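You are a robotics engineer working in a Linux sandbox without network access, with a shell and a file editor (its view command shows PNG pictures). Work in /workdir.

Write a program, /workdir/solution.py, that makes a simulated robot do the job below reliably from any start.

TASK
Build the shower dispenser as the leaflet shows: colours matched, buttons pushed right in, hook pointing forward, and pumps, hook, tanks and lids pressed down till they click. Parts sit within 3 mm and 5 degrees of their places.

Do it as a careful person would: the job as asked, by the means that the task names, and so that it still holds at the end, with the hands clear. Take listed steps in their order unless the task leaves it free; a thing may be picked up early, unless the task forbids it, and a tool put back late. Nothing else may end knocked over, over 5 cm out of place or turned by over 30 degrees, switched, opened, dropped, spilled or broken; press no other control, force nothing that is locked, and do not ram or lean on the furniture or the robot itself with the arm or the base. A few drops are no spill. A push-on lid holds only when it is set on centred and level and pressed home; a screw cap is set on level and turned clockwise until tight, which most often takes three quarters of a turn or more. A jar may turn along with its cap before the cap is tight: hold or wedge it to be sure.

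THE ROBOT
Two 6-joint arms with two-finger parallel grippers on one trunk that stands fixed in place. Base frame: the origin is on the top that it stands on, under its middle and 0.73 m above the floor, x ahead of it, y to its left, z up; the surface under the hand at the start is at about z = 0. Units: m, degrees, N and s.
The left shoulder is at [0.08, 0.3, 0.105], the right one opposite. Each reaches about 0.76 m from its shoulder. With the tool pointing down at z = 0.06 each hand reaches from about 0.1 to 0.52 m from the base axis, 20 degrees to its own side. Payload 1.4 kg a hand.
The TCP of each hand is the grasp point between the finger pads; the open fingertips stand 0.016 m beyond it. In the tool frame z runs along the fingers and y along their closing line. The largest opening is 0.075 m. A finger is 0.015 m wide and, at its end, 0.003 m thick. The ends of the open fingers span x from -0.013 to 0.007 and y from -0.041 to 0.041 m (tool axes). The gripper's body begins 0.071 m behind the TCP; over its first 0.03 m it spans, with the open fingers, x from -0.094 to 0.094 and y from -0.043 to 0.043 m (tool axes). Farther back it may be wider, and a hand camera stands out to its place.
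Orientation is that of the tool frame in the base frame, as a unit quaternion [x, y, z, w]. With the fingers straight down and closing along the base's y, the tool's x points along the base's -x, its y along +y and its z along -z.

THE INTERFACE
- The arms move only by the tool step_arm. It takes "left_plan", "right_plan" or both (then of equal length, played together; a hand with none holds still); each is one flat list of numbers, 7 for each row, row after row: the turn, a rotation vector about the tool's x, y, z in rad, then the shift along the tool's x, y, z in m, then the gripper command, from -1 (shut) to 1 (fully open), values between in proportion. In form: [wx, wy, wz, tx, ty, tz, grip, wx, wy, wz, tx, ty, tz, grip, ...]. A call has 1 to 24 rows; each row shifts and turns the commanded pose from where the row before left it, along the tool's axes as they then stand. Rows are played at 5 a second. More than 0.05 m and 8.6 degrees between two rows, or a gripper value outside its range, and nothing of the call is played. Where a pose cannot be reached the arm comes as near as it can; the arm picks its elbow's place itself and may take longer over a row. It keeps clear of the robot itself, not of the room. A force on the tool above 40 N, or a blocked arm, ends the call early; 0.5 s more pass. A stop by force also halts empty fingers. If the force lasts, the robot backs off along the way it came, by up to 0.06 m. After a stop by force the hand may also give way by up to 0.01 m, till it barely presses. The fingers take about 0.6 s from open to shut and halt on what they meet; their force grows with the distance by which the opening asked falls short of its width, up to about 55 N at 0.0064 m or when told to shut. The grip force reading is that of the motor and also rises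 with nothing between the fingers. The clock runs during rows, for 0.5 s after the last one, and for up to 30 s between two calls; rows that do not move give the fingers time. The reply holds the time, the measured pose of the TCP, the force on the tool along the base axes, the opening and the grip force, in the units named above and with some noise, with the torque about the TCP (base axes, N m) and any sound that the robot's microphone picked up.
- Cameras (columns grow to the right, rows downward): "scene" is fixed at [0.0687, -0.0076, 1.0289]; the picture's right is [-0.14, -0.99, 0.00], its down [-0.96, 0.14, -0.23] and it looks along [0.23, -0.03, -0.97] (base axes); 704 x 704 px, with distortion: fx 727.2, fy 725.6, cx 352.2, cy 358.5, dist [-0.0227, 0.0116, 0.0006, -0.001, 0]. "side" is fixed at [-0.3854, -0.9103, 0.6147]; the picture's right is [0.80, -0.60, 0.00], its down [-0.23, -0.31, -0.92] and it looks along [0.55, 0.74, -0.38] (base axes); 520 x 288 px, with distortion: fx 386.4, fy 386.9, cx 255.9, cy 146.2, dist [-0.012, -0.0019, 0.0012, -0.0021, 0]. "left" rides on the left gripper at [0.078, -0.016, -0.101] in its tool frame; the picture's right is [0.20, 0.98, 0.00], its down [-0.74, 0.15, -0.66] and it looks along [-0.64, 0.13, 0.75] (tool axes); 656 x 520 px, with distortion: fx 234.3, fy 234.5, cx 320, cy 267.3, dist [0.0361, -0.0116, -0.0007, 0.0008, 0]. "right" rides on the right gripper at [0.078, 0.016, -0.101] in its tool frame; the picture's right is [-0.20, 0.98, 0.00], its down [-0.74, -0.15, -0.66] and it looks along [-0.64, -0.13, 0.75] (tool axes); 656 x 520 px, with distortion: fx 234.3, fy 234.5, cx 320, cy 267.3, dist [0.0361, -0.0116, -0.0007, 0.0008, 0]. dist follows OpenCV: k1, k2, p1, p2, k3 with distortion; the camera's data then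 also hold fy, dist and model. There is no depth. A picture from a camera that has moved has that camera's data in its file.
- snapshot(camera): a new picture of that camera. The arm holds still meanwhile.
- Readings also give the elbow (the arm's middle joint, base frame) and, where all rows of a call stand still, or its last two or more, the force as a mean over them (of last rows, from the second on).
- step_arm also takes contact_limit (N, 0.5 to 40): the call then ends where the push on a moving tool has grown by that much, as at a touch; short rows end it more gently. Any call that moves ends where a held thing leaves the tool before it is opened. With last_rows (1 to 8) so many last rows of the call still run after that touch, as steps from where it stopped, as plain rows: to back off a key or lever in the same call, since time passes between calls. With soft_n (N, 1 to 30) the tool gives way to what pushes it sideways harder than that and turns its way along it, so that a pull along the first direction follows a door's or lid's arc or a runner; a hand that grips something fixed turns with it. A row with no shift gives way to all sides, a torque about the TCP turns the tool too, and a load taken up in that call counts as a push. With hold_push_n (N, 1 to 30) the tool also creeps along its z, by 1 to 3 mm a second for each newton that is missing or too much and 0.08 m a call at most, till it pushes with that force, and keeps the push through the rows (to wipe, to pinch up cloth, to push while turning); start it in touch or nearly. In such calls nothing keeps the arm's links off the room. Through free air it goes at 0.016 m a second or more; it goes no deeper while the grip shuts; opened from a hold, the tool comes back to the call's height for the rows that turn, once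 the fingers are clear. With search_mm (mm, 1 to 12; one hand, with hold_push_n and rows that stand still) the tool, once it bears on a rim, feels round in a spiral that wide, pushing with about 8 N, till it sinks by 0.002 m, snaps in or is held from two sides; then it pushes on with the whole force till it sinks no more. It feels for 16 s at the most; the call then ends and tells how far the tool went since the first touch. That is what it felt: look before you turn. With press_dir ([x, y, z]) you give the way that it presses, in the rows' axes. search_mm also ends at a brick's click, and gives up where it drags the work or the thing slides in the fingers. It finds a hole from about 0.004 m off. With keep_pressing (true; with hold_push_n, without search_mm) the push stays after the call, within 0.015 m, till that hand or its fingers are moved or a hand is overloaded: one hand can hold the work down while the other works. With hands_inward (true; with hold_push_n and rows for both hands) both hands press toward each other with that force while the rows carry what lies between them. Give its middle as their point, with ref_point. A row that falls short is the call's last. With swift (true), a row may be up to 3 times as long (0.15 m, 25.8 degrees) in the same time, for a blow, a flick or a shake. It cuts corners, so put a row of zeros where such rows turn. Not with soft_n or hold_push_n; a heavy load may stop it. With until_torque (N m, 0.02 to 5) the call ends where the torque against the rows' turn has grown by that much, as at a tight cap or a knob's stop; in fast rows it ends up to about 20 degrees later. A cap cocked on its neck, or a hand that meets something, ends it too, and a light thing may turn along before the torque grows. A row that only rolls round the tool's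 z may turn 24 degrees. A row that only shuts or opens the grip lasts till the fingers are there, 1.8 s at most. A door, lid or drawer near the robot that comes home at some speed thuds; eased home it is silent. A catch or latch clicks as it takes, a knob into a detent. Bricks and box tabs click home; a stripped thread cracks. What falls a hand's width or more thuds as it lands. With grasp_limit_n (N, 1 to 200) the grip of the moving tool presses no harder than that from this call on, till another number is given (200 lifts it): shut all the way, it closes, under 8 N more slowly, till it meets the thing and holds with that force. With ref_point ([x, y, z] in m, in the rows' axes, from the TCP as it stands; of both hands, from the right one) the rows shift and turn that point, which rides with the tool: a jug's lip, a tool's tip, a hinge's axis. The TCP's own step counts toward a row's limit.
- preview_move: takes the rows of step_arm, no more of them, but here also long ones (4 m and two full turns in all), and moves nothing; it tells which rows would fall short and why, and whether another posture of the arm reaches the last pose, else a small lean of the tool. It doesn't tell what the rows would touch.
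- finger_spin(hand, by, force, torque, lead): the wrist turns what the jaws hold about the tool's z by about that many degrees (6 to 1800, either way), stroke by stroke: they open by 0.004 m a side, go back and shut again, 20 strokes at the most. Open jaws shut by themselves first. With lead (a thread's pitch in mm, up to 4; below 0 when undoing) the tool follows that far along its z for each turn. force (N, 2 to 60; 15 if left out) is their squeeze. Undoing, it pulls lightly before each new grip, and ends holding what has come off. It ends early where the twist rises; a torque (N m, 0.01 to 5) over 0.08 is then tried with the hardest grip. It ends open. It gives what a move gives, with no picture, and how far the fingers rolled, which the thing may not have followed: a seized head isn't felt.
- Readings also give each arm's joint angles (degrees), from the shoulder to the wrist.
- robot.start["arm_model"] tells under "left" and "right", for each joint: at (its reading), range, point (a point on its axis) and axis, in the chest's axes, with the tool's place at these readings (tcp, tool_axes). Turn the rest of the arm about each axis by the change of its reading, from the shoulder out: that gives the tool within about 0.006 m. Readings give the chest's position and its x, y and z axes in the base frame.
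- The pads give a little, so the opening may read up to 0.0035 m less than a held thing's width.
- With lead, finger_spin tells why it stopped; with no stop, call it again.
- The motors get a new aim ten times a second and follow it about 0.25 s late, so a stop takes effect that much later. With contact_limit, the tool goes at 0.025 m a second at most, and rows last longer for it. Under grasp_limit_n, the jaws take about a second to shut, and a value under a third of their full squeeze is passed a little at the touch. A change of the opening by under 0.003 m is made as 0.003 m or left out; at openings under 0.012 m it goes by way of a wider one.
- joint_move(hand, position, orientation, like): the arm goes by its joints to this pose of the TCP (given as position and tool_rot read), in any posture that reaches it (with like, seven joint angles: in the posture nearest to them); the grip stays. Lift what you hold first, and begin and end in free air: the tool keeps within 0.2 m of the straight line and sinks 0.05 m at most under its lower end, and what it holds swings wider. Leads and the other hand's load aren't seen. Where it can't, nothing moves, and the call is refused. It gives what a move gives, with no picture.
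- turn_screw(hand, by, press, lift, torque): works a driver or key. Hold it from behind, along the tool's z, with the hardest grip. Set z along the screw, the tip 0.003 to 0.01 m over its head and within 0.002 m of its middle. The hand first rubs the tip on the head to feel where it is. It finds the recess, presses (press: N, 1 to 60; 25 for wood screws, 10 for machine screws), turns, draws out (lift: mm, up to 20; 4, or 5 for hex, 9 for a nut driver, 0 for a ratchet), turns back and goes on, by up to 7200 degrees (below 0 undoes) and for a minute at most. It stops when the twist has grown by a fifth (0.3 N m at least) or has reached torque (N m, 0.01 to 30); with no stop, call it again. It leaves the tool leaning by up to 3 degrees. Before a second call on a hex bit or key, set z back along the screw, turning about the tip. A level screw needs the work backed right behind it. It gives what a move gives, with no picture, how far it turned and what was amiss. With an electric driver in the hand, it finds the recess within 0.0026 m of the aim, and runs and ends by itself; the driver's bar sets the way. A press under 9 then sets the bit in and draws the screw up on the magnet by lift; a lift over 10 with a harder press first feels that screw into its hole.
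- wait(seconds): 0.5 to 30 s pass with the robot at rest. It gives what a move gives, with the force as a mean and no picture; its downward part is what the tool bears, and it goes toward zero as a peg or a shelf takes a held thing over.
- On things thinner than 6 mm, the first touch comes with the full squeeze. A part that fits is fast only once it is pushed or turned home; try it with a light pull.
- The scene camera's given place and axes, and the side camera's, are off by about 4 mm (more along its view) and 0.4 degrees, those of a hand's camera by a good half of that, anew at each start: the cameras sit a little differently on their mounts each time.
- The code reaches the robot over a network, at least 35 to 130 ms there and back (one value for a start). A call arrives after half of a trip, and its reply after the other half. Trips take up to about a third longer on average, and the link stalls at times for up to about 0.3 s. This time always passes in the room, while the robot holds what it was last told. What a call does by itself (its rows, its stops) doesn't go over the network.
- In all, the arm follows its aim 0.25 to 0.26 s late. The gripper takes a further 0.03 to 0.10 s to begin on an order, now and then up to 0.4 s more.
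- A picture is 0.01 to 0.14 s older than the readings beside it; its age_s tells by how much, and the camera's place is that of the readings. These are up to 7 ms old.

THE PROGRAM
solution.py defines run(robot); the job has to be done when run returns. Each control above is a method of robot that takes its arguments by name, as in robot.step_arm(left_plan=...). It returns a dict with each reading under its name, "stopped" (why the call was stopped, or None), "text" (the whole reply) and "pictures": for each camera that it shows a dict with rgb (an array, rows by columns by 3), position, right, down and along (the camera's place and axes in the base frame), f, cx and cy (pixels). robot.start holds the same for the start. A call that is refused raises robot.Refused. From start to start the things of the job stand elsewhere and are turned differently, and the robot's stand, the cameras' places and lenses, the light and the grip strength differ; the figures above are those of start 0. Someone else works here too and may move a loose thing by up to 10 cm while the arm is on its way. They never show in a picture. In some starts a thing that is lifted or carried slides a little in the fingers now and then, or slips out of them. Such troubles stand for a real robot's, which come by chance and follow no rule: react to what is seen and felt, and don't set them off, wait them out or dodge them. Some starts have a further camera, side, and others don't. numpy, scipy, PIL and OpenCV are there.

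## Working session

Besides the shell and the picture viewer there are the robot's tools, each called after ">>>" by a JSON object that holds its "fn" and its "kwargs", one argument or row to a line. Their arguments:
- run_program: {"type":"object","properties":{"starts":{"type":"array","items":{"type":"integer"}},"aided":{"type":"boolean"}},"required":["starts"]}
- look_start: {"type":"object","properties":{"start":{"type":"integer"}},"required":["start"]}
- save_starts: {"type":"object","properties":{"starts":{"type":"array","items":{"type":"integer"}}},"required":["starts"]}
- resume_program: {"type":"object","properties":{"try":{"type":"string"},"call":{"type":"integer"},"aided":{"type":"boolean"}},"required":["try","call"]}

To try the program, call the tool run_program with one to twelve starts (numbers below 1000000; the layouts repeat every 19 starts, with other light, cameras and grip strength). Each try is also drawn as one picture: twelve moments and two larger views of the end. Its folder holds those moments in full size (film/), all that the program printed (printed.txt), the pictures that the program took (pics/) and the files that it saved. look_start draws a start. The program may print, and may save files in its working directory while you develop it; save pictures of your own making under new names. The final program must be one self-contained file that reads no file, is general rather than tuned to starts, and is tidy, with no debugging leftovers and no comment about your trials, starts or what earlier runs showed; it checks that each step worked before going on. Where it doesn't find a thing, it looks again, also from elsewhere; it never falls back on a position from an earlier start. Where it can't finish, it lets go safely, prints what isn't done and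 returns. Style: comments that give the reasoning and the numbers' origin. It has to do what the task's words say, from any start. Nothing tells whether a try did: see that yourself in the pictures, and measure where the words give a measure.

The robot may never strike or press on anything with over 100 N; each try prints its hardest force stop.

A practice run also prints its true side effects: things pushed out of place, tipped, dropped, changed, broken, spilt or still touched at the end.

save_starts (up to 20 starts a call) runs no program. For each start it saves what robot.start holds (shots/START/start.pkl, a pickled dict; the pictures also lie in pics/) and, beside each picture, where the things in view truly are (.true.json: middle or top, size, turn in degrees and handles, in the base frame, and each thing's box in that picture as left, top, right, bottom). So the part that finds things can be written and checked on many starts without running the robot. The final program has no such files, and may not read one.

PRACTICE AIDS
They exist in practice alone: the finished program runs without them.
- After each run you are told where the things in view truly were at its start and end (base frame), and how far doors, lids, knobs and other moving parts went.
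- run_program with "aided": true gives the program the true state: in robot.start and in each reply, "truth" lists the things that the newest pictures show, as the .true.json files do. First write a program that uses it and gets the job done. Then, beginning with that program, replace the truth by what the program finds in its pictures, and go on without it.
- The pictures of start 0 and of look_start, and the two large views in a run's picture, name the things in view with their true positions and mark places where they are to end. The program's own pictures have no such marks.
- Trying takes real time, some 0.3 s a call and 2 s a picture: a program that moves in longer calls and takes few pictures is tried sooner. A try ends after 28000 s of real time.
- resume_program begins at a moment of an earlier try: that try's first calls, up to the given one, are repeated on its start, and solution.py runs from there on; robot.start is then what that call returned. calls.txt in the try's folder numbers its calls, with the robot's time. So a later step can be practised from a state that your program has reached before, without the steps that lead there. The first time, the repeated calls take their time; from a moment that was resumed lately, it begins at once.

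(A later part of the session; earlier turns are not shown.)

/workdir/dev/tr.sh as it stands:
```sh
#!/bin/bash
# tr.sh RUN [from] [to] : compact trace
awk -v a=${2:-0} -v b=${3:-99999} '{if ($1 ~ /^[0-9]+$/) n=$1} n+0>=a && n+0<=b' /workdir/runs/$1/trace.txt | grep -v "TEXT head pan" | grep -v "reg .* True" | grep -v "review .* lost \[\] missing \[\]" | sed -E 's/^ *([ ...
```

View /workdir/runs/030_start1133/film.png

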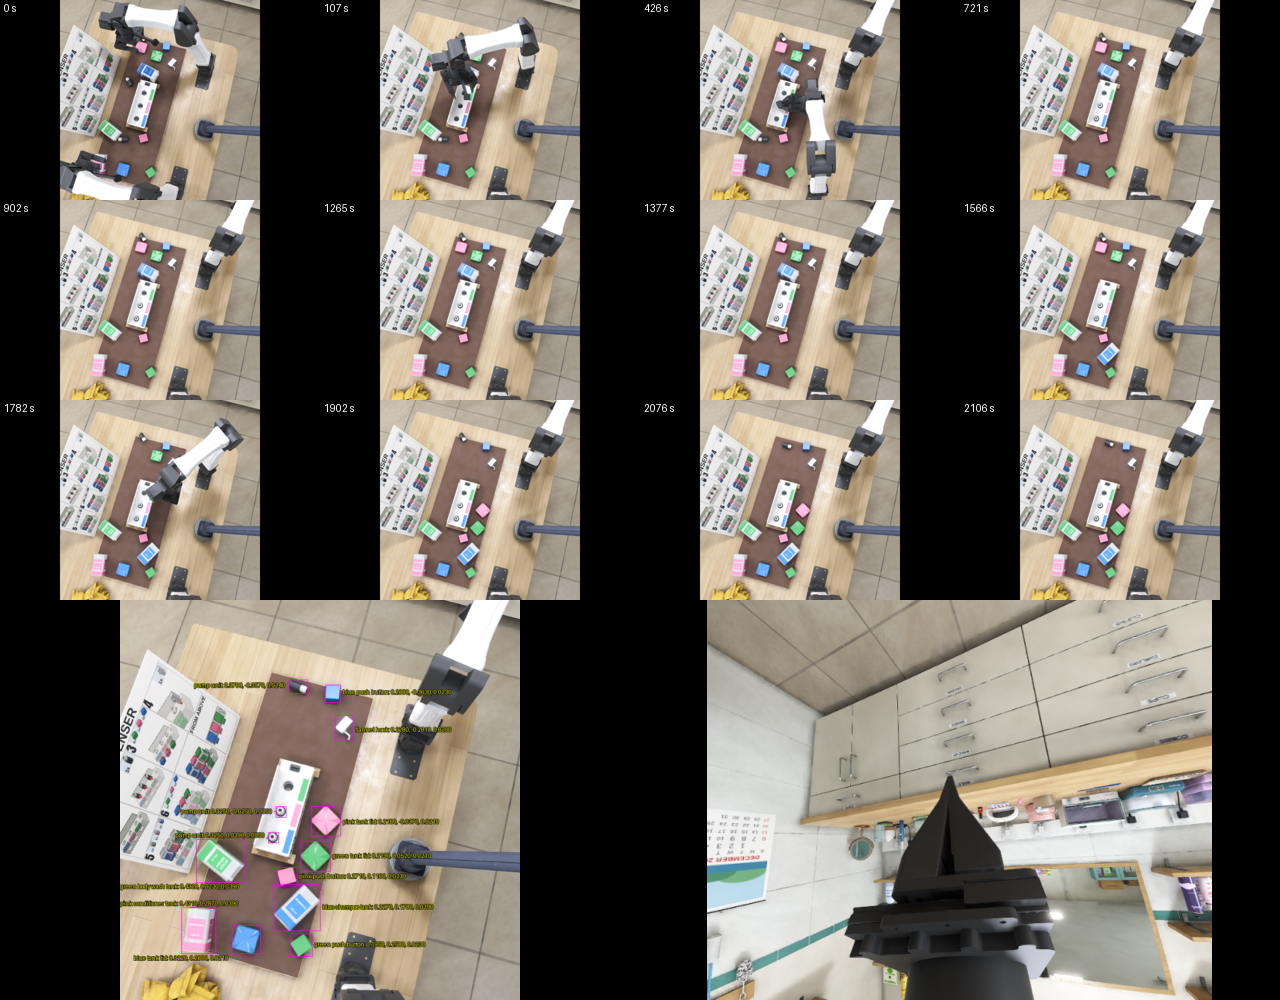

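```bash
cd /workdir/runs; ../dev/tr.sh 030_start1133 420 700 | grep -v "glide\|settle\|fingers\|  hand\| hand \|bear\|gate\|sink\|^[0-9]* true\|look_at\|missing \['pump'\]" | cut -c1-150 | uniq | head -150
```

```text
421 TROUBLE the pump is not to be found 
421 ADVANCE ['pump']
452 TROUBLE the pump is not to be found 
452 ADVANCE ['pump']
469 reg right False 0.11/47 x6 [0.10 -0.07 -0.04 -0.53 -0.14 0.28]
472 pick pump [38 -129 24] up[-0.99 0.03 -0.13] cost inf left lean 92 w24 true [7 13 55] tilt 0 yaw -156.0, est-true [31.1 -141.6 -30.5]
472 unblock pump inf
472 pick pump [38 -129 24] up[-0.99 0.03 -0.13] cost inf left lean 92 w24 true [7 13 55] tilt 0 yaw -156.0, est-true [31.1 -141.6 -30.5]
472 pick pump [38 -129 24] up[-0.99 0.03 -0.13] cost 6.1 right lean 33 w24 true [7 13 55] tilt 0 yaw -156.0, est-true [31.1 -141.6 -30.5]
472 pick blue tank [19 -163 39] up[-1 0 -0] cost 1.8 right lean 30 w54 true [19 -161 39] tilt 90 yaw 165.0, est-true [-0.1 -1.9 -0.2]
472 pick pump [38 -129 24] up[-0.99 0.03 -0.13] cost inf left lean 92 w24 true [7 13 55] tilt 0 yaw -156.0, est-true [31.1 -141.6 -30.5]
472 pick blue tank [19 -163 39] up[-1 0 -0] cost 1.8 right lean 30 w54 true [19 -161 39] tilt 90 yaw 165.0, est-true [-0.1 -1.9 -0.2]
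474 review True lost ['blue tank'] missing []
474 TROUBLE the blue tank is not where it was 
474 ADVANCE ['pump']
477 pick pump [38 -129 24] up[-0.99 0.03 -0.13] cost inf left lean 92 w24 true [7 13 55] tilt 0 yaw -156.0, est-true [31.1 -141.6 -30.5]
481 ADVANCE ['pump']
484 pick pump [38 -129 24] up[-0.99 0.03 -0.13] cost inf left lean 92 w24 true [7 13 55] tilt 0 yaw -156.0, est-true [31.1 -141.6 -30.5]
484 unblock pump inf
484 pick pump [38 -129 24] up[-0.99 0.03 -0.13] cost inf left lean 92 w24 true [7 13 55] tilt 0 yaw -156.0, est-true [31.1 -141.6 -30.5]
484 pick pump [38 -129 24] up[-0.99 0.03 -0.13] cost 6.1 right lean 33 w24 true [7 13 55] tilt 0 yaw -156.0, est-true [31.1 -141.6 -30.5]
484 pick blue tank [20 -161 39] up[-1 0 -0] cost 2.0 right lean 20 w54 true [19 -161 39] tilt 90 yaw 165.0, est-true [0.7 0.1 -0]
484 pick pump [38 -129 24] up[-0.99 0.03 -0.13] cost inf left lean 92 w24 true [7 13 55] tilt 0 yaw -156.0, est-true [31.1 -141.6 -30.5]
484 pick blue tank [20 -161 39] up[-1 0 -0] cost 2.0 right lean 20 w54 true [19 -161 39] tilt 90 yaw 165.0, est-true [0.7 0.1 -0]
487 pick blue tank [20 -161 39] up[-1 0 0] cost 1.4 right lean 20 w54 true [19 -161 39] tilt 90 yaw 165.0, est-true [0.8 -0.1 0.2]
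493 place stage [-90 220 39] up[-1 0 0] lean 20
500 ADVANCE ['pump']
504 pick pump [38 -129 24] up[-0.99 0.03 -0.13] cost 6.1 right lean 33 w24 true [7 13 55] tilt 0 yaw -156.0, est-true [31.1 -141.6 -30.5]
504 unblock pump 6.1
504 pick pump [38 -129 24] up[-0.99 0.03 -0.13] cost 6.1 right lean 33 w24 true [7 13 55] tilt 0 yaw -156.0, est-true [31.1 -141.6 -30.5]
507 review True lost ['pump'] missing []
507 TROUBLE the pump is not where it was 
507 ADVANCE ['pump']
524 reg right False 0.09/41 x6 [-0.02 0.11 0.03 0.13 0.02 0.62]
545 TROUBLE the pump is not to be found 
545 ADVANCE ['pump']
562 review True lost ['hook'] missing []
562 pick pump [105 -323 27] up[-0.94 0.07 -0.32] cost inf left lean 94 w24 true [102 -343 24] tilt 89 yaw -128.0, est-true [2.7 19.6 2.6]
562 unblock pump inf
562 pick pump [105 -323 27] up[-0.94 0.07 -0.32] cost 6.8 right lean 20 w46 true [102 -343 24] tilt 89 yaw -128.0, est-true [2.7 19.6 2.6]
562 pick hook [104 -342 24] up[-0.05 0.99 -0.15] cost inf left lean 81 w16 true [-91 -242 20] tilt 90 yaw 149.0, est-true [202.9 -89.7 3.9]
562 pick pump [105 -323 27] up[-0.94 0.07 -0.32] cost inf left lean 94 w24 true [102 -343 24] tilt 89 yaw -128.0, est-true [2.7 19.6 2.6]
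562 pick pink lid [94 -289 21] up[0 -0 1] cost 0.9 right lean 0 w54 true [94 -287 21] tilt 0 yaw -90.0, est-true [-0.5 -1.7 0]
562 pick pump [105 -323 27] up[-0.94 0.07 -0.32] cost inf left lean 94 w24 true [102 -343 24] tilt 89 yaw -128.0, est-true [2.7 19.6 2.6]
562 pick green lid [5 -261 21] up[0 0 1] cost 0.6 right lean 0 w54 true [4 -262 21] tilt 0 yaw -90.0, est-true [1 0.6 0.1]
562 pick pink lid [94 -289 21] up[0 -0 1] cost 0.9 right lean 0 w54 true [94 -287 21] tilt 0 yaw -90.0, est-true [-0.5 -1.7 0]
564 reg right False 0.00/44 x6 [-0.21 0.26 -0.16 0.65 0.70 0.57]
564 pick pink lid [94 -289 21] up[-0 -0 1] cost 0.3 right lean 0 w54 true [94 -287 21] tilt 0 yaw -90.0, est-true [-0.5 -1.6 -0]
570 reg right False 0.12/44 x6 [-0.02 0.03 -0.02 0.07 0.07 0.07]
570 place stage [-90 -220 21] up[0 0 1] lean 0
573 reg right False 0.07/36 x6 [0.09 -0.03 -0.04 -0.05 -0.32 0.20]
578 TROUBLE the right arm is held up 
579 reg right False 0.22/38 x6 [0.00 -0.00 -0.00 -0.00 -0.00 0.00]
579 place stage [-100 0 21] up[0 0 1] lean 0
586 ADVANCE ['pump']
589 pick pump [105 -323 27] up[-0.94 0.07 -0.32] cost inf left lean 94 w24 true [102 -343 24] tilt 89 yaw -128.0, est-true [2.7 19.6 2.6]
591 reg right False 0.09/32 x6 [-0.37 -0.01 -0.01 0.57 1.71 -1.25]
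591 ADVANCE ['pump']
593 pick pump [105 -323 27] up[-0.94 0.07 -0.32] cost inf left lean 94 w24 true [102 -343 24] tilt 89 yaw -128.0, est-true [2.7 19.6 2.6]
593 unblock pump inf
593 pick pump [105 -323 27] up[-0.94 0.07 -0.32] cost 3.8 right lean 29 w24 true [102 -343 24] tilt 89 yaw -128.0, est-true [2.7 19.6 2.6]
593 pick hook [104 -342 24] up[-0.05 0.99 -0.15] cost inf left lean 81 w16 true [-91 -242 20] tilt 90 yaw 149.0, est-true [202.9 -89.7 3.9]
593 pick pump [105 -323 27] up[-0.94 0.07 -0.32] cost inf left lean 94 w24 true [102 -343 24] tilt 89 yaw -128.0, est-true [2.7 19.6 2.6]
593 pick green lid [4 -265 21] up[0 0 1] cost 0.7 right lean 0 w54 true [4 -262 21] tilt 0 yaw -90.0, est-true [0 -2.8 -0]
596 reg right False 0.02/36 x6 [0.00 -0.00 -0.00 -0.01 -0.00 -0.00]
596 pick green lid [3 -263 21] up[-0 0 1] cost 0.1 right lean 0 w54 true [4 -262 21] tilt 0 yaw -90.0, est-true [-0.8 -0.9 -0.1]
601 reg right False 0.04/41 x6 [0.00 -0.00 -0.00 -0.00 -0.00 -0.00]
601 place stage [-70 -230 21] up[0 0 1] lean 0
603 reg right False 0.06/35 x6 [0.00 -0.00 -0.00 -0.00 0.00 -0.00]
608 TROUBLE the right arm is held up 
609 reg right False 0.04/34 x6 [0.00 -0.00 -0.00 -0.00 0.00 -0.00]
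609 place stage [-100 90 21] up[0 0 1] lean 1
616 ADVANCE ['pump']
620 pick pump [105 -323 27] up[-0.94 0.07 -0.32] cost inf left lean 94 w24 true [102 -343 24] tilt 89 yaw -128.0, est-true [2.7 19.6 2.6]
623 reg right False 0.13/72 x6 [0.29 -0.20 -0.02 -1.42 -0.45 -1.40]
623 ADVANCE ['pump']
626 pick pump [105 -323 27] up[-0.94 0.07 -0.32] cost inf left lean 94 w24 true [102 -343 24] tilt 89 yaw -128.0, est-true [2.7 19.6 2.6]
626 unblock pump inf
626 pick pump [105 -323 27] up[-0.94 0.07 -0.32] cost 4.1 right lean 29 w24 true [102 -343 24] tilt 89 yaw -128.0, est-true [2.7 19.6 2.6]
626 pick hook [104 -342 24] up[-0.05 0.99 -0.15] cost inf left lean 81 w16 true [-90 -243 20] tilt 90 yaw 149.0, est-true [201.9 -88.7 3.9]
626 pick pump [105 -323 27] up[-0.94 0.07 -0.32] cost inf left lean 94 w24 true [102 -343 24] tilt 89 yaw -128.0, est-true [2.7 19.6 2.6]
626 SHOVE pump [105 -323 27] up[-0.94 0.07 -0.32] right [-69.28 40 0]
629 reg right False 0.13/25 x6 [-0.00 -0.01 0.00 -0.05 0.02 -0.06]
633 ADVANCE ['pump']
636 review False lost ['pump'] missing []
636 pick pump [36 -283 27] up[-0.94 0.07 -0.32] cost 4.2 right lean 29 w24 true [102 -343 24] tilt 89 yaw -128.0, est-true [-66.4 60 2.6]
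636 unblock pump 4.2
636 pick pump [36 -283 27] up[-0.94 0.07 -0.32] cost 4.2 right lean 29 w24 true [102 -343 24] tilt 89 yaw -128.0, est-true [-66.4 60 2.6]
636 pick pump [36 -283 27] up[-0.94 0.07 -0.32] cost 4.1 right lean 19 w24 true [102 -343 24] tilt 89 yaw -128.0, est-true [-66.4 60 2.6]
636 pick pump [36 -283 27] up[-0.94 0.07 -0.32] cost 4.2 right lean 29 w24 true [102 -343 24] tilt 89 yaw -128.0, est-true [-66.4 60 2.6]
636 pick pump [36 -283 27] up[-0.94 0.07 -0.32] cost 4.0 right lean 29 w24 true [102 -343 24] tilt 89 yaw -128.0, est-true [-66.4 60 2.6]
636 pick pump [36 -283 27] up[-0.94 0.07 -0.32] cost 4.1 right lean 29 w24 true [102 -343 24] tilt 89 yaw -128.0, est-true [-66.4 60 2.6]
636 SHOVE pump [36 -283 27] up[-0.94 0.07 -0.32] right [-0 -40 0]
639 review True lost ['hook'] missing ['hook']
639 ADVANCE ['pump']
642 pick pump [104 -344 24] up[-1 -0 -0] cost 1.9 right lean 52 w24 true [102 -343 24] tilt 89 yaw -128.0, est-true [2.2 -1.3 -0.1]
642 unblock pump 1.9
642 pick pump [104 -344 24] up[-1 -0 -0] cost 1.9 right lean 52 w24 true [102 -343 24] tilt 89 yaw -128.0, est-true [2.2 -1.3 -0.1]
642 SHOVE pump [104 -344 24] up[-1 -0 -0] right [0 40 0]
644 reg right False 0.08/20 x6 [0.21 0.29 -0.04 1.15 -0.85 1.00]
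648 ADVANCE ['pump']
651 pick pump [108 -321 24] up[-1 0 0] cost 2.8 right lean 40 w24 true [107 -321 24] tilt 90 yaw -116.0, est-true [0.7 -0.4 -0.2]
651 unblock pump 2.8
651 pick pump [108 -321 24] up[-1 0 0] cost 2.8 right lean 40 w24 true [107 -321 24] tilt 90 yaw -116.0, est-true [0.7 -0.4 -0.2]
651 SHOVE pump [108 -321 24] up[-1 0 0] right [-40 0 0]
654 reg right False 0.09/30 x6 [0.08 -0.05 -0.02 -0.16 -0.27 0.35]
658 ADVANCE ['pump']
661 pick pump [68 -321 24] up[-1 0 0] cost 2.9 right lean 40 w24 true [70 -323 24] tilt 90 yaw -104.0, est-true [-2.3 1.8 -0.2]
661 unblock pump 2.9
661 pick pump [68 -321 24] up[-1 0 0] cost 2.9 right lean 40 w24 true [70 -323 24] tilt 90 yaw -104.0, est-true [-2.3 1.8 -0.2]
661 SHOVE pump [68 -321 24] up[-1 0 0] right [-20 34.64 0]
663 reg right False 0.09/32 x6 [0.00 0.00 -0.00 0.01 -0.00 0.01]
663 ADVANCE ['pump']
665 pick pump [69 -328 24] up[-1 0 0] cost 2.9 right lean 40 w24 true [70 -323 24] tilt 90 yaw -104.0, est-true [-1.5 -4.6 -0.1]
665 unblock pump 2.9
665 pick pump [69 -328 24] up[-1 0 0] cost 2.9 right lean 40 w24 true [70 -323 24] tilt 90 yaw -104.0, est-true [-1.5 -4.6 -0.1]
665 SHOVE pump [69 -328 24] up[-1 0 0] right [-20 34.64 0]
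667 reg right False 0.11/31 x6 [0.00 0.00 -0.00 0.00 -0.00 0.00]
671 ADVANCE ['pump']
673 pick pump [68 -305 24] up[1 -0 -0] cost 2.9 right lean 40 w24 true [68 -305 24] tilt 90 yaw -97.0, est-true [0.2 0.1 -0.2]
673 unblock pump 2.9
673 pick pump [68 -305 24] up[1 -0 -0] cost 2.8 right lean 40 w24 true [68 -305 24] tilt 90 yaw -97.0, est-true [0.2 0.1 -0.2]
673 pick pump [68 -305 24] up[1 -0 -0] cost 2.9 right lean 40 w24 true [68 -305 24] tilt 90 yaw -97.0, est-true [0.2 0.1 -0.2]
673 SHOVE pump [68 -305 24] up[1 -0 -0] right [-34.64 -20 0]
676 reg right False 0.09/31 x6 [0.00 0.00 -0.00 0.00 -0.00 0.00]
680 Traceback (most recent call last):
 File "solution.py", line 2486, in run
 try: job.work(); T('DONE')
 ~~~~~~~~^^
 File "solution.py", line 2368, in work
 self.build(STEPS[:STEPS.index(TANK)])
 ~~~~~~~~~~^^^^^^^^^^^^^^^^^^^^^^^^^^^
 File "solution.py", line 2356, in build
 raise Trouble(f"the {waiting[0].name} does not go home")
<run_path>.Trouble: the pump does not go home

682 END real 3013 cpu 332
```

```bash
cd /workdir/runs; ../dev/tr.sh 030_start1127 280 700 | grep -v "glide\|settle\|fingers\|  hand\| hand \|bear\|gate\|sink\|^[0-9]* true" | cut -c1-150 | uniq | head -90
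```

```text
290 ADVANCE ['blue button', 'green button']
290 push blue button left cost 1.1 lean 55
292 measure -0.6 0.65/22 [0.06 0.35 0.20 0.56 -0.11 0.18] true [-39 77 37] tilt 0 yaw 90.0, est-true [2.1 -0.1 0.8]
299 ADVANCE ['blue button', 'green button']
299 push blue button left cost 1.1 lean 55
301 measure 2.8 0.61/21 [0.36 0.45 -0.09 -2.84 0.04 0.27] true [-37 77 37] tilt 0 yaw 90.0, est-true [-3.3 0 0.9]
307 ADVANCE ['blue button', 'green button']
307 push blue button left cost 1.1 lean 55
309 measure -2.6 0.70/20 [-0.78 0.44 -0.01 2.57 -0.02 0.27] true [-37 77 37] tilt 0 yaw 90.0, est-true [2.1 -0 0.9]
309 HOME blue button true [-37 77 37] tilt 0 yaw 90.0, est-true [-0.5 -0 0.6]
309 ADVANCE ['green button']
312 pick green button [-105 248 23] up[0 -0 1] cost 13.7 left lean 30 w38 true [-105 246 23] tilt 0 yaw -176.0, est-true [0.4 1.7 0.4]
312 unblock green button 13.7
312 pick green button [-105 248 23] up[0 -0 1] cost 11.5 left lean 40 w38 true [-105 246 23] tilt 0 yaw -176.0, est-true [0.4 1.7 0.4]
312 pick hook [-70 -176 34] up[-0 0 1] cost 0.7 right lean 10 w16 true [-84 -177 36] tilt 0 yaw -90.0, est-true [1.6 1.1 -0.6]
312 pick green button [-105 248 23] up[0 -0 1] cost 13.7 left lean 30 w38 true [-105 246 23] tilt 0 yaw -176.0, est-true [0.4 1.7 0.4]
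312 pick green button [-105 248 23] up[0 -0 1] cost 11.5 left lean 40 w38 true [-105 246 23] tilt 0 yaw -176.0, est-true [0.4 1.7 0.4]
312 pick pink tank [77 301 39] up[-1 0 0] cost 0.9 left lean 10 w54 true [76 301 39] tilt 90 yaw 98.0, est-true [0.8 -0 0]
312 pick green button [-105 248 23] up[0 -0 1] cost 12.8 left lean 40 w38 true [-105 246 23] tilt 0 yaw -176.0, est-true [0.4 1.7 0.4]
312 pick green button [-105 248 23] up[0 -0 1] cost 11.9 left lean 40 w38 true [-105 246 23] tilt 0 yaw -176.0, est-true [0.4 1.7 0.4]
312 pick blue lid [-29 342 21] up[-0 -0 1] cost 1.0 left lean 20 w54 true [-30 342 21] tilt 0 yaw 87.0, est-true [0.8 0.1 -0.1]
312 pick green button [-105 248 23] up[0 -0 1] cost 13.7 left lean 30 w38 true [-105 246 23] tilt 0 yaw -176.0, est-true [0.4 1.7 0.4]
312 pick hook [-70 -176 34] up[-0 0 1] cost 0.7 right lean 10 w16 true [-84 -177 36] tilt 0 yaw -90.0, est-true [1.6 1.1 -0.6]
315 pick hook [-71 -177 34] up[-0 -0 1] cost 0.1 right lean 10 w16 true [-84 -177 36] tilt 0 yaw -90.0, est-true [0.9 -0.1 -0.5]
321 place stage [-90 -220 34] up[0 0 1] lean 10
327 ADVANCE ['green button']
330 pick green button [-105 248 23] up[0 -0 1] cost 13.7 left lean 30 w38 true [-105 246 23] tilt 0 yaw -176.0, est-true [0.4 1.7 0.4]
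330 unblock green button 13.7
330 pick green button [-105 248 23] up[0 -0 1] cost 11.5 left lean 40 w38 true [-105 246 23] tilt 0 yaw -176.0, est-true [0.4 1.7 0.4]
330 pick hook [-90 -220 34] up[0 0 1] cost 0.7 right lean 10 w16 true [-104 -224 36] tilt 0 yaw -90.0, est-true [1.5 4.1 -0.5]
330 pick green button [-105 248 23] up[0 -0 1] cost 14.1 left lean 30 w38 true [-105 246 23] tilt 0 yaw -176.0, est-true [0.4 1.7 0.4]
330 pick green button [-105 248 23] up[0 -0 1] cost 11.5 left lean 40 w38 true [-105 246 23] tilt 0 yaw -176.0, est-true [0.4 1.7 0.4]
330 pick pink tank [77 301 39] up[-1 0 0] cost 0.9 left lean 10 w54 true [76 301 39] tilt 90 yaw 98.0, est-true [0.8 -0 0]
330 pick green button [-105 248 23] up[0 -0 1] cost 12.8 left lean 40 w38 true [-105 246 23] tilt 0 yaw -176.0, est-true [0.4 1.7 0.4]
330 pick green button [-105 248 23] up[0 -0 1] cost 11.9 left lean 40 w38 true [-105 246 23] tilt 0 yaw -176.0, est-true [0.4 1.7 0.4]
330 pick blue lid [-29 342 21] up[-0 -0 1] cost 1.5 left lean 30 w54 true [-30 342 21] tilt 0 yaw 87.0, est-true [0.8 0.1 -0.1]
330 pick green button [-105 248 23] up[0 -0 1] cost 13.7 left lean 30 w38 true [-105 246 23] tilt 0 yaw -176.0, est-true [0.4 1.7 0.4]
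330 pick hook [-90 -220 34] up[0 0 1] cost 0.7 right lean 10 w16 true [-104 -224 36] tilt 0 yaw -90.0, est-true [1.5 4.1 -0.5]
333 pick hook [-91 -224 34] up[-0 0 1] cost 0.2 right lean 10 w16 true [-104 -224 36] tilt 0 yaw -90.0, est-true [0.8 -0.3 -0.5]
339 place stage [-90 -220 34] up[0 0 1] lean 10
345 ADVANCE ['green button']
348 pick green button [-105 248 23] up[0 -0 1] cost 13.7 left lean 30 w38 true [-105 246 23] tilt 0 yaw -176.0, est-true [0.4 1.7 0.4]
348 unblock green button 13.7
348 pick green button [-105 248 23] up[0 -0 1] cost 11.5 left lean 40 w38 true [-105 246 23] tilt 0 yaw -176.0, est-true [0.4 1.7 0.4]
348 pick hook [-90 -220 34] up[0 0 1] cost 0.7 right lean 10 w16 true [-104 -221 36] tilt 0 yaw -90.0, est-true [1.5 1.1 -0.5]
348 pick green button [-105 248 23] up[0 -0 1] cost 14.1 left lean 30 w38 true [-105 246 23] tilt 0 yaw -176.0, est-true [0.4 1.7 0.4]
348 pick green button [-105 248 23] up[0 -0 1] cost 11.5 left lean 40 w38 true [-105 246 23] tilt 0 yaw -176.0, est-true [0.4 1.7 0.4]
348 pick pink tank [77 301 39] up[-1 0 0] cost 0.9 left lean 10 w54 true [76 301 39] tilt 90 yaw 99.0, est-true [0.8 -0 0]
348 pick green button [-105 248 23] up[0 -0 1] cost 12.8 left lean 40 w38 true [-105 246 23] tilt 0 yaw -176.0, est-true [0.4 1.7 0.4]
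348 pick green button [-105 248 23] up[0 -0 1] cost 11.9 left lean 40 w38 true [-105 246 23] tilt 0 yaw -176.0, est-true [0.4 1.7 0.4]
348 pick blue lid [-29 342 21] up[-0 -0 1] cost 1.5 left lean 30 w54 true [-30 342 21] tilt 0 yaw 87.0, est-true [0.8 0.1 -0.1]
348 pick green button [-105 248 23] up[0 -0 1] cost 13.7 left lean 30 w38 true [-105 246 23] tilt 0 yaw -176.0, est-true [0.4 1.7 0.4]
348 pick hook [-90 -220 34] up[0 0 1] cost 0.7 right lean 10 w16 true [-104 -221 36] tilt 0 yaw -90.0, est-true [1.5 1.1 -0.5]
351 pick hook [-91 -221 34] up[0 -0 1] cost 0.2 right lean 10 w16 true [-104 -221 36] tilt 0 yaw -90.0, est-true [1 -0.1 -0.5]
357 place stage [-90 -220 34] up[0 0 1] lean 10
363 ADVANCE ['green button']
366 pick green button [-105 248 23] up[0 -0 1] cost 13.7 left lean 30 w38 true [-105 246 23] tilt 0 yaw -176.0, est-true [0.4 1.7 0.4]
366 unblock green button 13.7
366 pick green button [-105 248 23] up[0 -0 1] cost 11.5 left lean 40 w38 true [-105 246 23] tilt 0 yaw -176.0, est-true [0.4 1.7 0.4]
366 pick hook [-90 -220 34] up[0 0 1] cost 0.7 right lean 10 w16 true [-102 -224 36] tilt 0 yaw -91.0, est-true [-0.5 4.1 -0.5]
366 pick green button [-105 248 23] up[0 -0 1] cost 14.1 left lean 30 w38 true [-105 246 23] tilt 0 yaw -176.0, est-true [0.4 1.7 0.4]
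366 pick green button [-105 248 23] up[0 -0 1] cost 11.5 left lean 40 w38 true [-105 246 23] tilt 0 yaw -176.0, est-true [0.4 1.7 0.4]
366 pick pink tank [77 301 39] up[-1 0 0] cost 0.9 left lean 10 w54 true [76 301 39] tilt 90 yaw 99.0, est-true [0.8 -0 0]
366 pick green button [-105 248 23] up[0 -0 1] cost 12.8 left lean 40 w38 true [-105 246 23] tilt 0 yaw -176.0, est-true [0.4 1.7 0.4]
366 pick green button [-105 248 23] up[0 -0 1] cost 11.9 left lean 40 w38 true [-105 246 23] tilt 0 yaw -176.0, est-true [0.4 1.7 0.4]
366 pick blue lid [-29 342 21] up[-0 -0 1] cost 1.5 left lean 30 w54 true [-30 342 21] tilt 0 yaw 87.0, est-true [0.8 0.1 -0.1]
366 pick green button [-105 248 23] up[0 -0 1] cost 13.7 left lean 30 w38 true [-105 246 23] tilt 0 yaw -176.0, est-true [0.4 1.7 0.4]
366 pick hook [-90 -220 34] up[0 0 1] cost 0.7 right lean 10 w16 true [-102 -224 36] tilt 0 yaw -91.0, est-true [-0.5 4.1 -0.5]
369 pick hook [-89 -223 34] up[0 0 1] cost 0.2 right lean 10 w16 true [-102 -224 36] tilt 0 yaw -91.0, est-true [0.4 0.5 -0.5]
375 place stage [-90 -220 34] up[0 0 1] lean 10
381 ADVANCE ['green button']
384 pick green button [-105 248 23] up[0 -0 1] cost 13.7 left lean 30 w38 true [-105 246 23] tilt 0 yaw -176.0, est-true [0.4 1.7 0.4]
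384 unblock green button 13.7
384 pick green button [-105 248 23] up[0 -0 1] cost 11.5 left lean 40 w38 true [-105 246 23] tilt 0 yaw -176.0, est-true [0.4 1.7 0.4]
384 pick hook [-90 -220 34] up[0 0 1] cost 0.7 right lean 10 w16 true [-105 -223 36] tilt 0 yaw -91.0, est-true [2.5 3.1 -0.5]
384 pick green button [-105 248 23] up[0 -0 1] cost 14.1 left lean 30 w38 true [-105 246 23] tilt 0 yaw -176.0, est-true [0.4 1.7 0.4]
384 pick green button [-105 248 23] up[0 -0 1] cost 11.5 left lean 40 w38 true [-105 246 23] tilt 0 yaw -176.0, est-true [0.4 1.7 0.4]
384 pick pink tank [77 301 39] up[-1 0 0] cost 0.9 left lean 10 w54 true [76 301 39] tilt 90 yaw 99.0, est-true [0.8 -0 0]
384 pick green button [-105 248 23] up[0 -0 1] cost 12.8 left lean 40 w38 true [-105 246 23] tilt 0 yaw -176.0, est-true [0.4 1.7 0.4]
384 pick green button [-105 248 23] up[0 -0 1] cost 11.9 left lean 40 w38 true [-105 246 23] tilt 0 yaw -176.0, est-true [0.4 1.7 0.4]
384 pick blue lid [-29 342 21] up[-0 -0 1] cost 1.5 left lean 30 w54 true [-30 342 21] tilt 0 yaw 87.0, est-true [0.8 0.1 -0.1]
384 pick green button [-105 248 23] up[0 -0 1] cost 13.7 left lean 30 w38 true [-105 246 23] tilt 0 yaw -176.0, est-true [0.4 1.7 0.4]
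384 pick hook [-90 -220 34] up[0 0 1] cost 0.7 right lean 10 w16 true [-105 -223 36] tilt 0 yaw -91.0, est-true [2.5 3.1 -0.5]
387 pick hook [-91 -223 34] up[-0 0 1] cost 0.2 right lean 10 w16 true [-105 -223 36] tilt 0 yaw -91.0, est-true [1.1 0.3 -0.5]
393 place stage [-90 -220 34] up[0 0 1] lean 10
399 ADVANCE ['green button']
402 pick green button [-105 248 23] up[0 -0 1] cost 13.7 left lean 30 w38 true [-105 246 23] tilt 0 yaw -176.0, est-true [0.4 1.7 0.4]
402 unblock green button 13.7
402 pick green button [-105 248 23] up[0 -0 1] cost 11.5 left lean 40 w38 true [-105 246 23] tilt 0 yaw -176.0, est-true [0.4 1.7 0.4]
402 pick hook [-90 -220 34] up[0 0 1] cost 0.7 right lean 10 w16 true [-103 -221 36] tilt 0 yaw -90.0, est-true [0.5 1.1 -0.5]
```

View /workdir/runs/030_start1127/film.png

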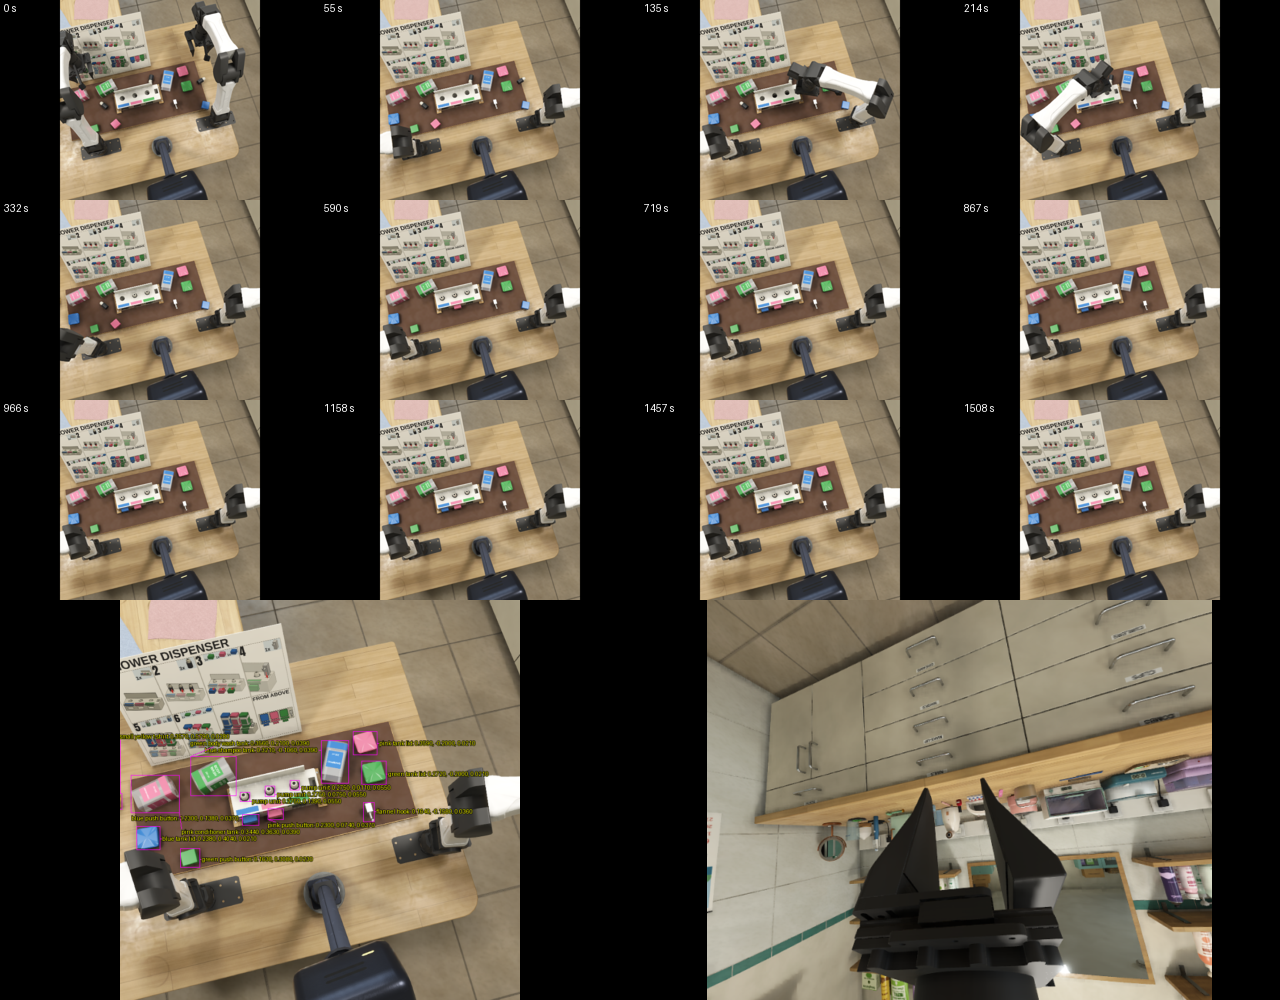

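```bash
cd /workdir; cat src/h_plan.py; sed -n 286,366p src/i_job.py
```

```text
# --------------------------------------------------------------------------
# Planning: which hand takes a part how, and whether it is set down on the way.
# --------------------------------------------------------------------------

OPENING = 7 * MM  # the least by which the fingers open beyond a part
REGRASP = 1.5     # the cost of setting a part down; a plain, roomy grasp costs about 0.3
SHALLOW = 1       # the cost of taking a part 3 mm higher, so that the fingertips clear what it lies by
SHOVE = 9         # the cost of shoving a part along the ground
FIRM, LIGHT = 36, 6  # N, as commanded: for most catches, and for a button, which only slides
BEHIND = ([0, -100, 0], [150, 110, 100])  # of the body: a part that toppled there would be hard to take
TIPS = block([-7, -3, 16], [6, 3, 16]) * MM  # corners of the shut fingers' end


def effort(arm, tools, path, gap, boxes):
    """What it costs to take each tool pose through shifts (steps x poses x 3); inf if it can't be."""
    q = arm.solve(shift(path) @ tools)
    margin, cost = limit_gap(q).min(0), np.full(len(tools), np.inf)
    ok = margin > 2 * DEG
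    if ok.any():
        gaps = arm.gaps(q[:, ok], np.broadcast_to(gap, ok.shape)[ok], boxes + arm.neighbour).min(0)
        # The ground's height is surer than the places of things, so it may come nearer.
        ground, things = gaps[:, :2].min(1), gaps[:, 2:].min(1)
        lean = np.arccos(np.clip(-tools[ok, 2, 2], -1, 1))
        failed = length(q[:, ok, None] - arm.shunned).min(0)
        # The robot itself may stop a hand 1.5 cm before it would touch its own arm.
        total = (2 * np.exp(-margin[ok] / (6 * DEG)) + 0.6 * (lean / (60 * DEG)) ** 2
                 + 1.5 * np.exp(-abs(ground) / (2 * MM)) + 3 * np.exp(-abs(things) / (3 * MM))
                 + 3 * np.exp(-abs(gaps[:, -1]) / (12 * MM)) + 2 * np.exp(-failed / (20 * DEG)).sum(1))
        cost[ok] = np.where(np.minimum(ground, things) > 0.3 * MM, total, np.inf)
    return cost


def slanted(way):
    """The body stands loose in its jig. A push on a button that slants down by over
    11 degrees passes under the jig's back lip, and does not tip the body over it."""
    return unit(way - 0.27 * Z)


def leaning(most):
    """Turns of a tool that leans from straight down by less than so many degrees."""
    yaw, lean, roll = np.mgrid[0:360:20, 0:most:5, 0:360:30].reshape(3, -1) * DEG
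    return about(Z, yaw) @ about(Y, np.pi - lean) @ about(Z, roll - yaw)


def nearby(boxes, point):
    """The ground, and the boxes that a hand at this point, or its arm, could touch."""
    gaps = box_gaps(point[None], 0, boxes)
    return [one for k, (one, gap) in enumerate(zip(boxes, gaps))
            if k < 2 or gap < 0.16 or box_corners(*one)[:, 2].max() > 0.09]


class Station:
    """A pose in which a part is taken up or let go: on the ground, or part way into a seat."""

    def __init__(self, kind, pose, boxes, entry=None):
        self.kind, self.seat, self.pose = kind, None, pose
        self.out, self.lead = Z, np.zeros((0, 3))
        self.ahead = 0  # the cost of using it, and of what is still to come after it
        if entry is not None:
            self.seat, self.out, self.ahead = pose, -pose[:3, :3] @ kind.way, 2 * entry
            self.depth, lead = kind.entries[entry]
            self.pose = shift(self.out * (kind.travel - self.depth)) @ pose
            self.lead = self.out * self.depth + lead @ pose[:3, :3].T
        self.boxes = nearby(boxes, pose[:3, 3])

    def clear(self, tools):
        """How far a tool must draw back for its fingertips to be 25 mm clear of the part."""
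        top = max((box_corners(self.pose @ pose, half) @ self.out).max() for pose, half in self.kind.boxes)
        return np.maximum(top - (carry(tools, TIPS) @ self.out).min(-1) + 25 * MM, 35 * MM)

    def options(self, arm, grasps, widths):
        """Tool poses and their costs, for each grasp and each twin of the part's pose."""
        tools = self.pose @ self.kind.twins @ grasps[:, None]
        # No finger gets under a part, so the fingers close within 20 degrees of level.
        some = (abs(tools[..., 2, 1]) < 0.35) & (tools[..., 2, 2] < 0.1)
        cost = np.full(some.shape, np.inf)
        if some.any():
            back = np.linspace(0, self.clear(tools[some]), 4)[..., None] * self.out
            path = np.vstack([back, self.lead[:, None] + 0 * back[:1]])
            gap = np.broadcast_to(widths[:, None] + OPENING, some.shape)[some]
            cost[some] = effort(arm, tools[some], path, gap, self.boxes)
        if self.seat is not None:
            # A camera is least sure along its line of sight, so that should run the way in.
            sight = unit((tools @ arm.mount)[..., :3, 3] - self.pose[:3, 3])
            slant = between(sight, self.out)
            cost += (slant / (60 * DEG)) ** 2 * 2.2 * MM / self.kind.slack
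            if self.kind in (TANK, HOOK):  # but seen from straight above, a tall part hides its tilt
                cost += 3 * np.exp(-(slant / (12 * DEG)) ** 2)
            ray = self.pose[:3, 3] + sight[..., None, :] * np.arange(40, 110, 15)[:, None] * MM
            cost += box_gaps(ray, 6 * MM, self.boxes).min(-1) < 0  # and nothing should stand in it
        return tools, cost

    def costs(self, arms):
        """For each arm and each of the kind's grasps."""
        return np.array([self.options(arm, self.kind.grasps, self.kind.widths)[1].min(1) for arm in arms])

    def opening(self, arm, tool, width):
        """The gap that leaves the fingers as much room inside as outside, up to 12 mm."""
        q = arm.solve(shift(np.linspace(0, self.clear(tool), 4)[:, None] * self.out) @ tool)
        gaps = np.minimum(width + np.arange(OPENING, 25 * MM, MM), FULL_GAP)
        outside = arm.gaps(q[:, None] + np.zeros((len(gaps), 6)), gaps, self.boxes)
        sound = outside[..., :2].min((0, 2)) > outside[:, 0, :2].min() - 0.5 * MM
        return gaps[(np.minimum(outside[..., 2:].min((0, 2)), (gaps - width) / 2) * sound).argmax()]


class Plan:
    """The cheapest ways for a part to its seat, straight or by free places on the board.

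    Given boxes to keep free, the part is only to be laid aside, anywhere outside them.
    Given another part to ignore, the plan is for when that one has gone.
    """

    def __init__(self, bench, arms, part, keep_free=None, ignore=None):
        self.bench, self.arms, self.part, self.kind = bench, arms, part, part.kind
        self.boxes, self.stages = bench.obstacles(part, ignore), []
        self.keep_free, self.without = keep_free, (part, ignore)
        if keep_free is None:
            self.goals = [Station(self.kind, seat, self.boxes, entry) for seat in bench.seats(part)
                          for entry in range(len(self.kind.entries))]
        else:
            self.goals = list(self.places(keep_free, 0))
        # For each arm and grasp, the cost from holding the part to having it at a goal.
        self.held = np.full((len(arms), len(self.kind.grasps)), np.inf)
        for goal in self.goals:
            self.held = np.minimum(self.held, goal.costs(arms) + goal.ahead)

    def places(self, keep_free, most):
        """Stations at eight roomy spots on the board. Near the body, a hand's place is surest."""
        boxes, balls = self.boxes[2:] + keep_free + [box(*BEHIND, self.bench.board)], self.kind.balls
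        grid = np.mgrid[-110:125:10, -320:350:10, 20:21].reshape(3, -1).T
        edge = np.minimum(grid - BOARD[0], BOARD[1] - grid)[:, :2].min(1) * MM
        spots = carry(self.bench.board, grid * MM)
        room = np.minimum(box_gaps(spots[:, None], 0, boxes).min(-1), edge + 20 * MM)
        room = np.minimum(room, 0.07) - 0.03 * length(grid) * MM
        for _ in range(8):
            spot, remote = spots[room.argmax()], length(grid[room.argmax()]) / 330
            room[length(spots - spot) < 0.09] = -1
            for rest, period, unusual in (one for one in self.kind.rests if one[2] <= most):
                for pose in shift([*spot[:2], BOARD_TOP * MM]) @ self.kind.lying(rest, period, 30):
                    middles = carry(pose, balls[:, :3])
                    if self.bench.height(middles).all() and box_gaps(middles, balls[:, 3], boxes).min() > 8 * MM:
                        station = Station(self.kind, pose, self.boxes)
                        station.ahead = remote ** 2 + unusual
                        yield station

    def widen(self):
        """Also allow for setting the part down, up to three times."""
        if self.stages:
            return
        self.stages = list(self.places([], 10))
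        costs = np.array([stage.costs(self.arms) for stage in self.stages]).reshape(-1, *self.held.shape)
        own = REGRASP + np.array([stage.ahead for stage in self.stages])
        for _ in range(3):
            ahead = own + (costs + self.kind.costs + self.held).min((1, 2))
            self.held = np.minimum(self.held, (costs + ahead[:, None, None]).min(0, initial=np.inf))
        for stage, cost in zip(self.stages, ahead):
            stage.ahead = cost

    def pick(self, near=None):
        """The best way to take the part: cost, arm, tool pose, grasp number and station."""
        best = self.pick_at(0, near)
        if best[0] > 2 * REGRASP + SHALLOW:
            best = min(best, self.pick_at(3 * MM, near), key=lambda choice: choice[0])
        return best

    def pick_at(self, lift, near):
        here = Station(self.kind, shift(lift * Z) @ self.part.pose, self.bench.obstacles(*self.without))
        tools, costs = (np.array(column) for column in zip(*[
            here.options(arm, self.kind.grasps, self.kind.widths) for arm in self.arms]))
        if near is not None:  # a hand that is there already is worth something
            turn = apart(near.tool(), tools[self.arms.index(near)])[1]
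            costs[self.arms.index(near)] -= 0.6 * (turn < 15 * DEG)
        if (costs.min(2) + self.held).min() > REGRASP + 1:
            self.widen()
        costs = costs + (self.kind.costs + self.held)[..., None]
        best = np.unravel_index(costs.argmin(), costs.shape)
        return costs[best] + SHALLOW * (lift > 0), self.arms[best[0]], tools[best], best[1], here

    def slides(self):
        """The shifts of 4 or 8 cm that are free for the part, each with the cost of taking it there."""
        part, balls = self.part, self.kind.balls
        for by in np.vstack([turns(24)[:, :3, 0] * distance for distance in (0.04, 0.08)]):
            poses = shift(np.linspace(0, by, 6)) @ part.pose
            gaps = box_gaps(carry(poses, balls[:, :3]), balls[:, 3], self.boxes[2:]).min(1)
            grounds = self.bench.height(np.vstack([part.pose[:3, 3], carry(poses[-1], part.shape.corners)]))
            if gaps[1:].min() > min(gaps[0], 3 * MM) and gaps[-1] > 8 * MM and np.ptp(grounds) == 0:
                # It will roll or turn on the way, so there should be room to take it either way round.
                costs = [(Station(self.kind, shift(end[:3, 3]) @ about(Z, turn * DEG) @ rigid(end[:3, :3]), self.boxes)
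                          .costs(self.arms) + self.held).min() for end in poses[-1:] for turn in (-45, 0, 45)]
                if np.isfinite(costs[1]):
                    yield np.minimum(costs, 20).mean() + 10 * length(by), by

    def shove(self):
        """The best stroke of the shut fingers for a part that is hard to take: cost, arm, tool poses, shift."""
        part, middle = self.part, self.part.pose[:3, 3]
        self.widen()
        choices = [(np.inf, None, None, None)]
        for ahead, by in sorted(self.slides(), key=lambda slide: slide[0]):
            if ahead > min(choice[0] for choice in choices):
                break
            # The tips come down 14 mm behind the part, and keep 8 mm over the ground.
            run_up = unit(by) * (((middle - part.corners()) @ unit(by)).max() + 14 * MM)
            start = np.r_[(middle - run_up)[:2], self.bench.height(middle) + 8 * MM]
            tools = shift(start) @ leaning(45) @ shift(-TIPS.mean(0))
            up, stroke = (part.corners()[:, 2].max() + 25 * MM - start[2]) * Z, by + 10 * MM * unit(by)
            path, boxes = np.array([up, 0 * up, stroke, 0.8 * stroke + up]), nearby(self.boxes, middle)
            for arm in self.arms:
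                cost = ahead + sum(effort(arm, tools, np.linspace(a, b, 3)[:, None], 0, boxes + more) / 3
                                   for a, b, more in zip(path, path[1:], (part.boxes(), [], [])))
                choices.append((cost.min(), arm, shift(path) @ tools[cost.argmin()], by))
        return min(choices, key=lambda choice: choice[0])

    def place(self, arm):
        """The station that the part goes to, as it truly lies in the hand; at worst, back."""
        for _ in range(2):
            stations = self.goals + self.stages
            costs = np.array([station.options(arm, arm.grasp[None], np.array([arm.width]))[1][0]
                              + min(station.ahead, 50) for station in stations])
            if np.isfinite(costs).any():
                number, twin = np.unravel_index(costs.argmin(), costs.shape)
                arm.grasp = self.kind.twins[twin] @ arm.grasp
                return stations[number]
            self.widen()
        return Station(self.kind, arm.taken_at @ inverse(arm.grasp), self.boxes)


class Push:
    """The best pose of an arm at the end of pushing a part home, and the point that pushes."""

    def __init__(self, arm, kind, seat, boxes):
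        self.arm, self.way = arm, seat[:3, :3] @ kind.way
        self.width = 2 * kind.half[0] if kind is TANK else 0
        if self.width:  # a tank is open above, so it is pushed by its walls
            tools = (seat @ kind.twins[:, None] @ kind.grasps).reshape(-1, 4, 4)
            tools = tools[(tools[:, 2, 2] < -0.5) & (tools[:, 2, 3] > seat[2, 3] + 15 * MM)]
            spot, self.gap = seat[:3, 3], self.width + OPENING
            self.rise = (spot[2] + kind.half[2] - tools[:, 2, 3].min()) + 30 * MM
        else:
            tools = leaning(75)
            tools = tools[between(tools[:, :3, 2], self.way) < (88 if kind is BUTTON else 58) * DEG]
            spot, self.gap = carry(seat, -kind.nose[None])[0], 0
            self.rise = kind.travel - kind.entries[-1][0] + 25 * MM
            # The corner or edge of the tips that leads is put on the spot.
            corners = carry(tools, TIPS)
            depth = corners @ self.way
            weight = np.exp((depth - depth.max(1, keepdims=True)) / (0.7 * MM))
            leading = (corners * weight[..., None]).sum(1) / weight.sum(1, keepdims=True)
            tools = shift(spot - leading - self.way * (depth.max(1) - leading @ self.way)[:, None]) @ tools
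            balls = carry(inverse(seat) @ tools, hand_points(0))  # nothing else may touch first
            tools = tools[box_gaps(balls, HAND_BALLS[:, 3], kind.boxes).min(1) > -MM]
        slant = between(tools[:, :3, 2], self.way)
        path = np.linspace(-self.rise, 0, 4)[:, None, None] * self.way + np.zeros((len(tools), 3))
        cost = effort(arm, tools, path, self.gap, nearby(boxes, spot)) + (slant / (60 * DEG)) ** 2
        points, ok = carry(inverse(tools), spot[None])[:, 0], np.isfinite(cost)
        if ok.any():
            q = arm.solve(tools[ok])
            lead = leads(q + arm.offset, points[ok], slanted(self.way) * (LIGHT if kind is BUTTON else FIRM))
            cost[ok] += 2 * (abs(lead).max(1) / MOST_LEAD) ** 3 + 3 * (limit_gap(q + lead) < 0)
        self.cost, self.tool, self.point = cost.min(), tools[cost.argmin()], points[cost.argmin()]

    def before(self, distance):
        return shift(-distance * self.way) @ self.tool
            if part.kind is BUTTON and width > 30 * MM:  # the pads give by 0.7 mm
                felt = (36 if arm.gap < 36.3 * MM else 38) * MM
                part.pose = part.pose @ turns(4)[int(abs(felt - width) > MM)]
                part.bias, width = 1, felt
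            # The pads centre and square the part, so only the rest of the miss stays.
            arm.grasp = inverse(part.pose) @ tool @ twist(miss * [0, 1, 0, 1, 0, 1])
            arm.part, arm.width, arm.taken_at, arm.unseen, arm.landings = part, width, tool, 0, 0
            part.pose, part.held, part.handled = None, True, True
            arm.glide(self.hover(arm, here, tool, arm.load()))
        self.look(arm, doubtful=self.bench.may_lean(part, here.pose))
        return arm

    def shove(self, part, arm, poses, by):
        self.park(but=arm)
        arm.opening, pose = 0, part.pose
        self.move(arm, arm.solve(poses[0]))
        if part in self.bench.review(self.look(arm), True):
            self.lose(part, "is not where it was")
        if apart(pose, part.pose)[0] < 6 * MM:  # else the stroke must be planned anew
            with self.way_out(arm, poses[0]):
                for tool in poses:
                    arm.glide(tool, 4 * MM)
            part.pose = shift(by) @ pose

    def deliver(self, plan, arm):
        """Take the held part to its next station, planned anew if it has shifted on the way."""
        for _ in range(3):
            station = plan.place(arm)
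            pose, grasp = station.pose, arm.grasp
            if station.seat is None:
                self.move(arm, arm.solve(self.hover(arm, station, pose @ grasp, arm.load())))
            else:
                self.move(arm, arm.solve(shift(station.lead[-1]) @ pose @ grasp))
            self.look(arm)
            far, turn = apart(grasp, arm.grasp)
            if far < 3 * MM and turn < 5 * DEG:
                break
        (self.set_down if station.seat is None else self.insert)(arm, station)
        return station

    def let_go(self, arm, station):
        part, tool = arm.part, arm.tool()
        part.pose, part.held, arm.part = tool @ inverse(arm.grasp), False, None
        arm.set_fingers(arm.width + OPENING)
        arm.opening = station.opening(arm, tool, arm.width)
        arm.glide(self.hover(arm, station, tool), 6 * MM)

    def set_down(self, arm, station):
        part, tool = arm.part, station.pose @ arm.grasp
        # If it lands too soon in two places, it lies otherwise in the fingers than it seems.
        arm.landings += 1
        lower = arm.glide if arm.landings < 3 else arm.nose_in
        with self.way_out(arm, shift(station.clear(tool) * Z) @ tool):
            lower(shift(8 * MM * Z) @ tool, 8 * MM)
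            lower(shift(-2 * MM * Z) @ tool, 3 * MM)
            self.let_go(arm, station)
        part.pose = station.pose

    def insert(self, arm, station):
        """Peck at the seat until the part sinks in: line it up, go in lightly, else lift it off."""
        part, kind, out, pose = arm.part, arm.part.kind, station.out, station.pose
        clearance = station.depth + 3 * MM
        back = station.lead[0] - out * clearance
        back *= min(1, 14 * MM / length(back))
        side = np.cross(out, station.seat[:3, 1])
        clicks, grasp = arm.clicks, arm.grasp
        with self.way_out(arm, *(shift(np.vstack([out * clearance, station.lead])) @ pose @ grasp)):
            for lead in station.lead[-2::-1]:
                arm.glide(shift(lead) @ pose @ grasp)
            for peck in range(9):
                # Should the camera mislead, later pecks go round its aim, 137 degrees apart.
                nudge = spin(out * peck * 137 * DEG)[:3, :3] @ side * 0.4 * kind.slack * max(peck - 1, 0) ** 0.5
                goal = shift(nudge) @ pose
                for _ in range(3):
                    gate = shift(out * clearance) @ goal @ arm.grasp
                    nose = carry(inverse(arm.grasp), kind.nose[None])[0]
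                    arm.settle(gate, back, out, nose, 0.4 * kind.slack)
                    self.check_hold(arm, grasp)
                    aside = arm.aside(shift(out * clearance) @ goal @ arm.grasp, out, nose)
                    if aside < 0.6 * kind.slack:
                        break
```

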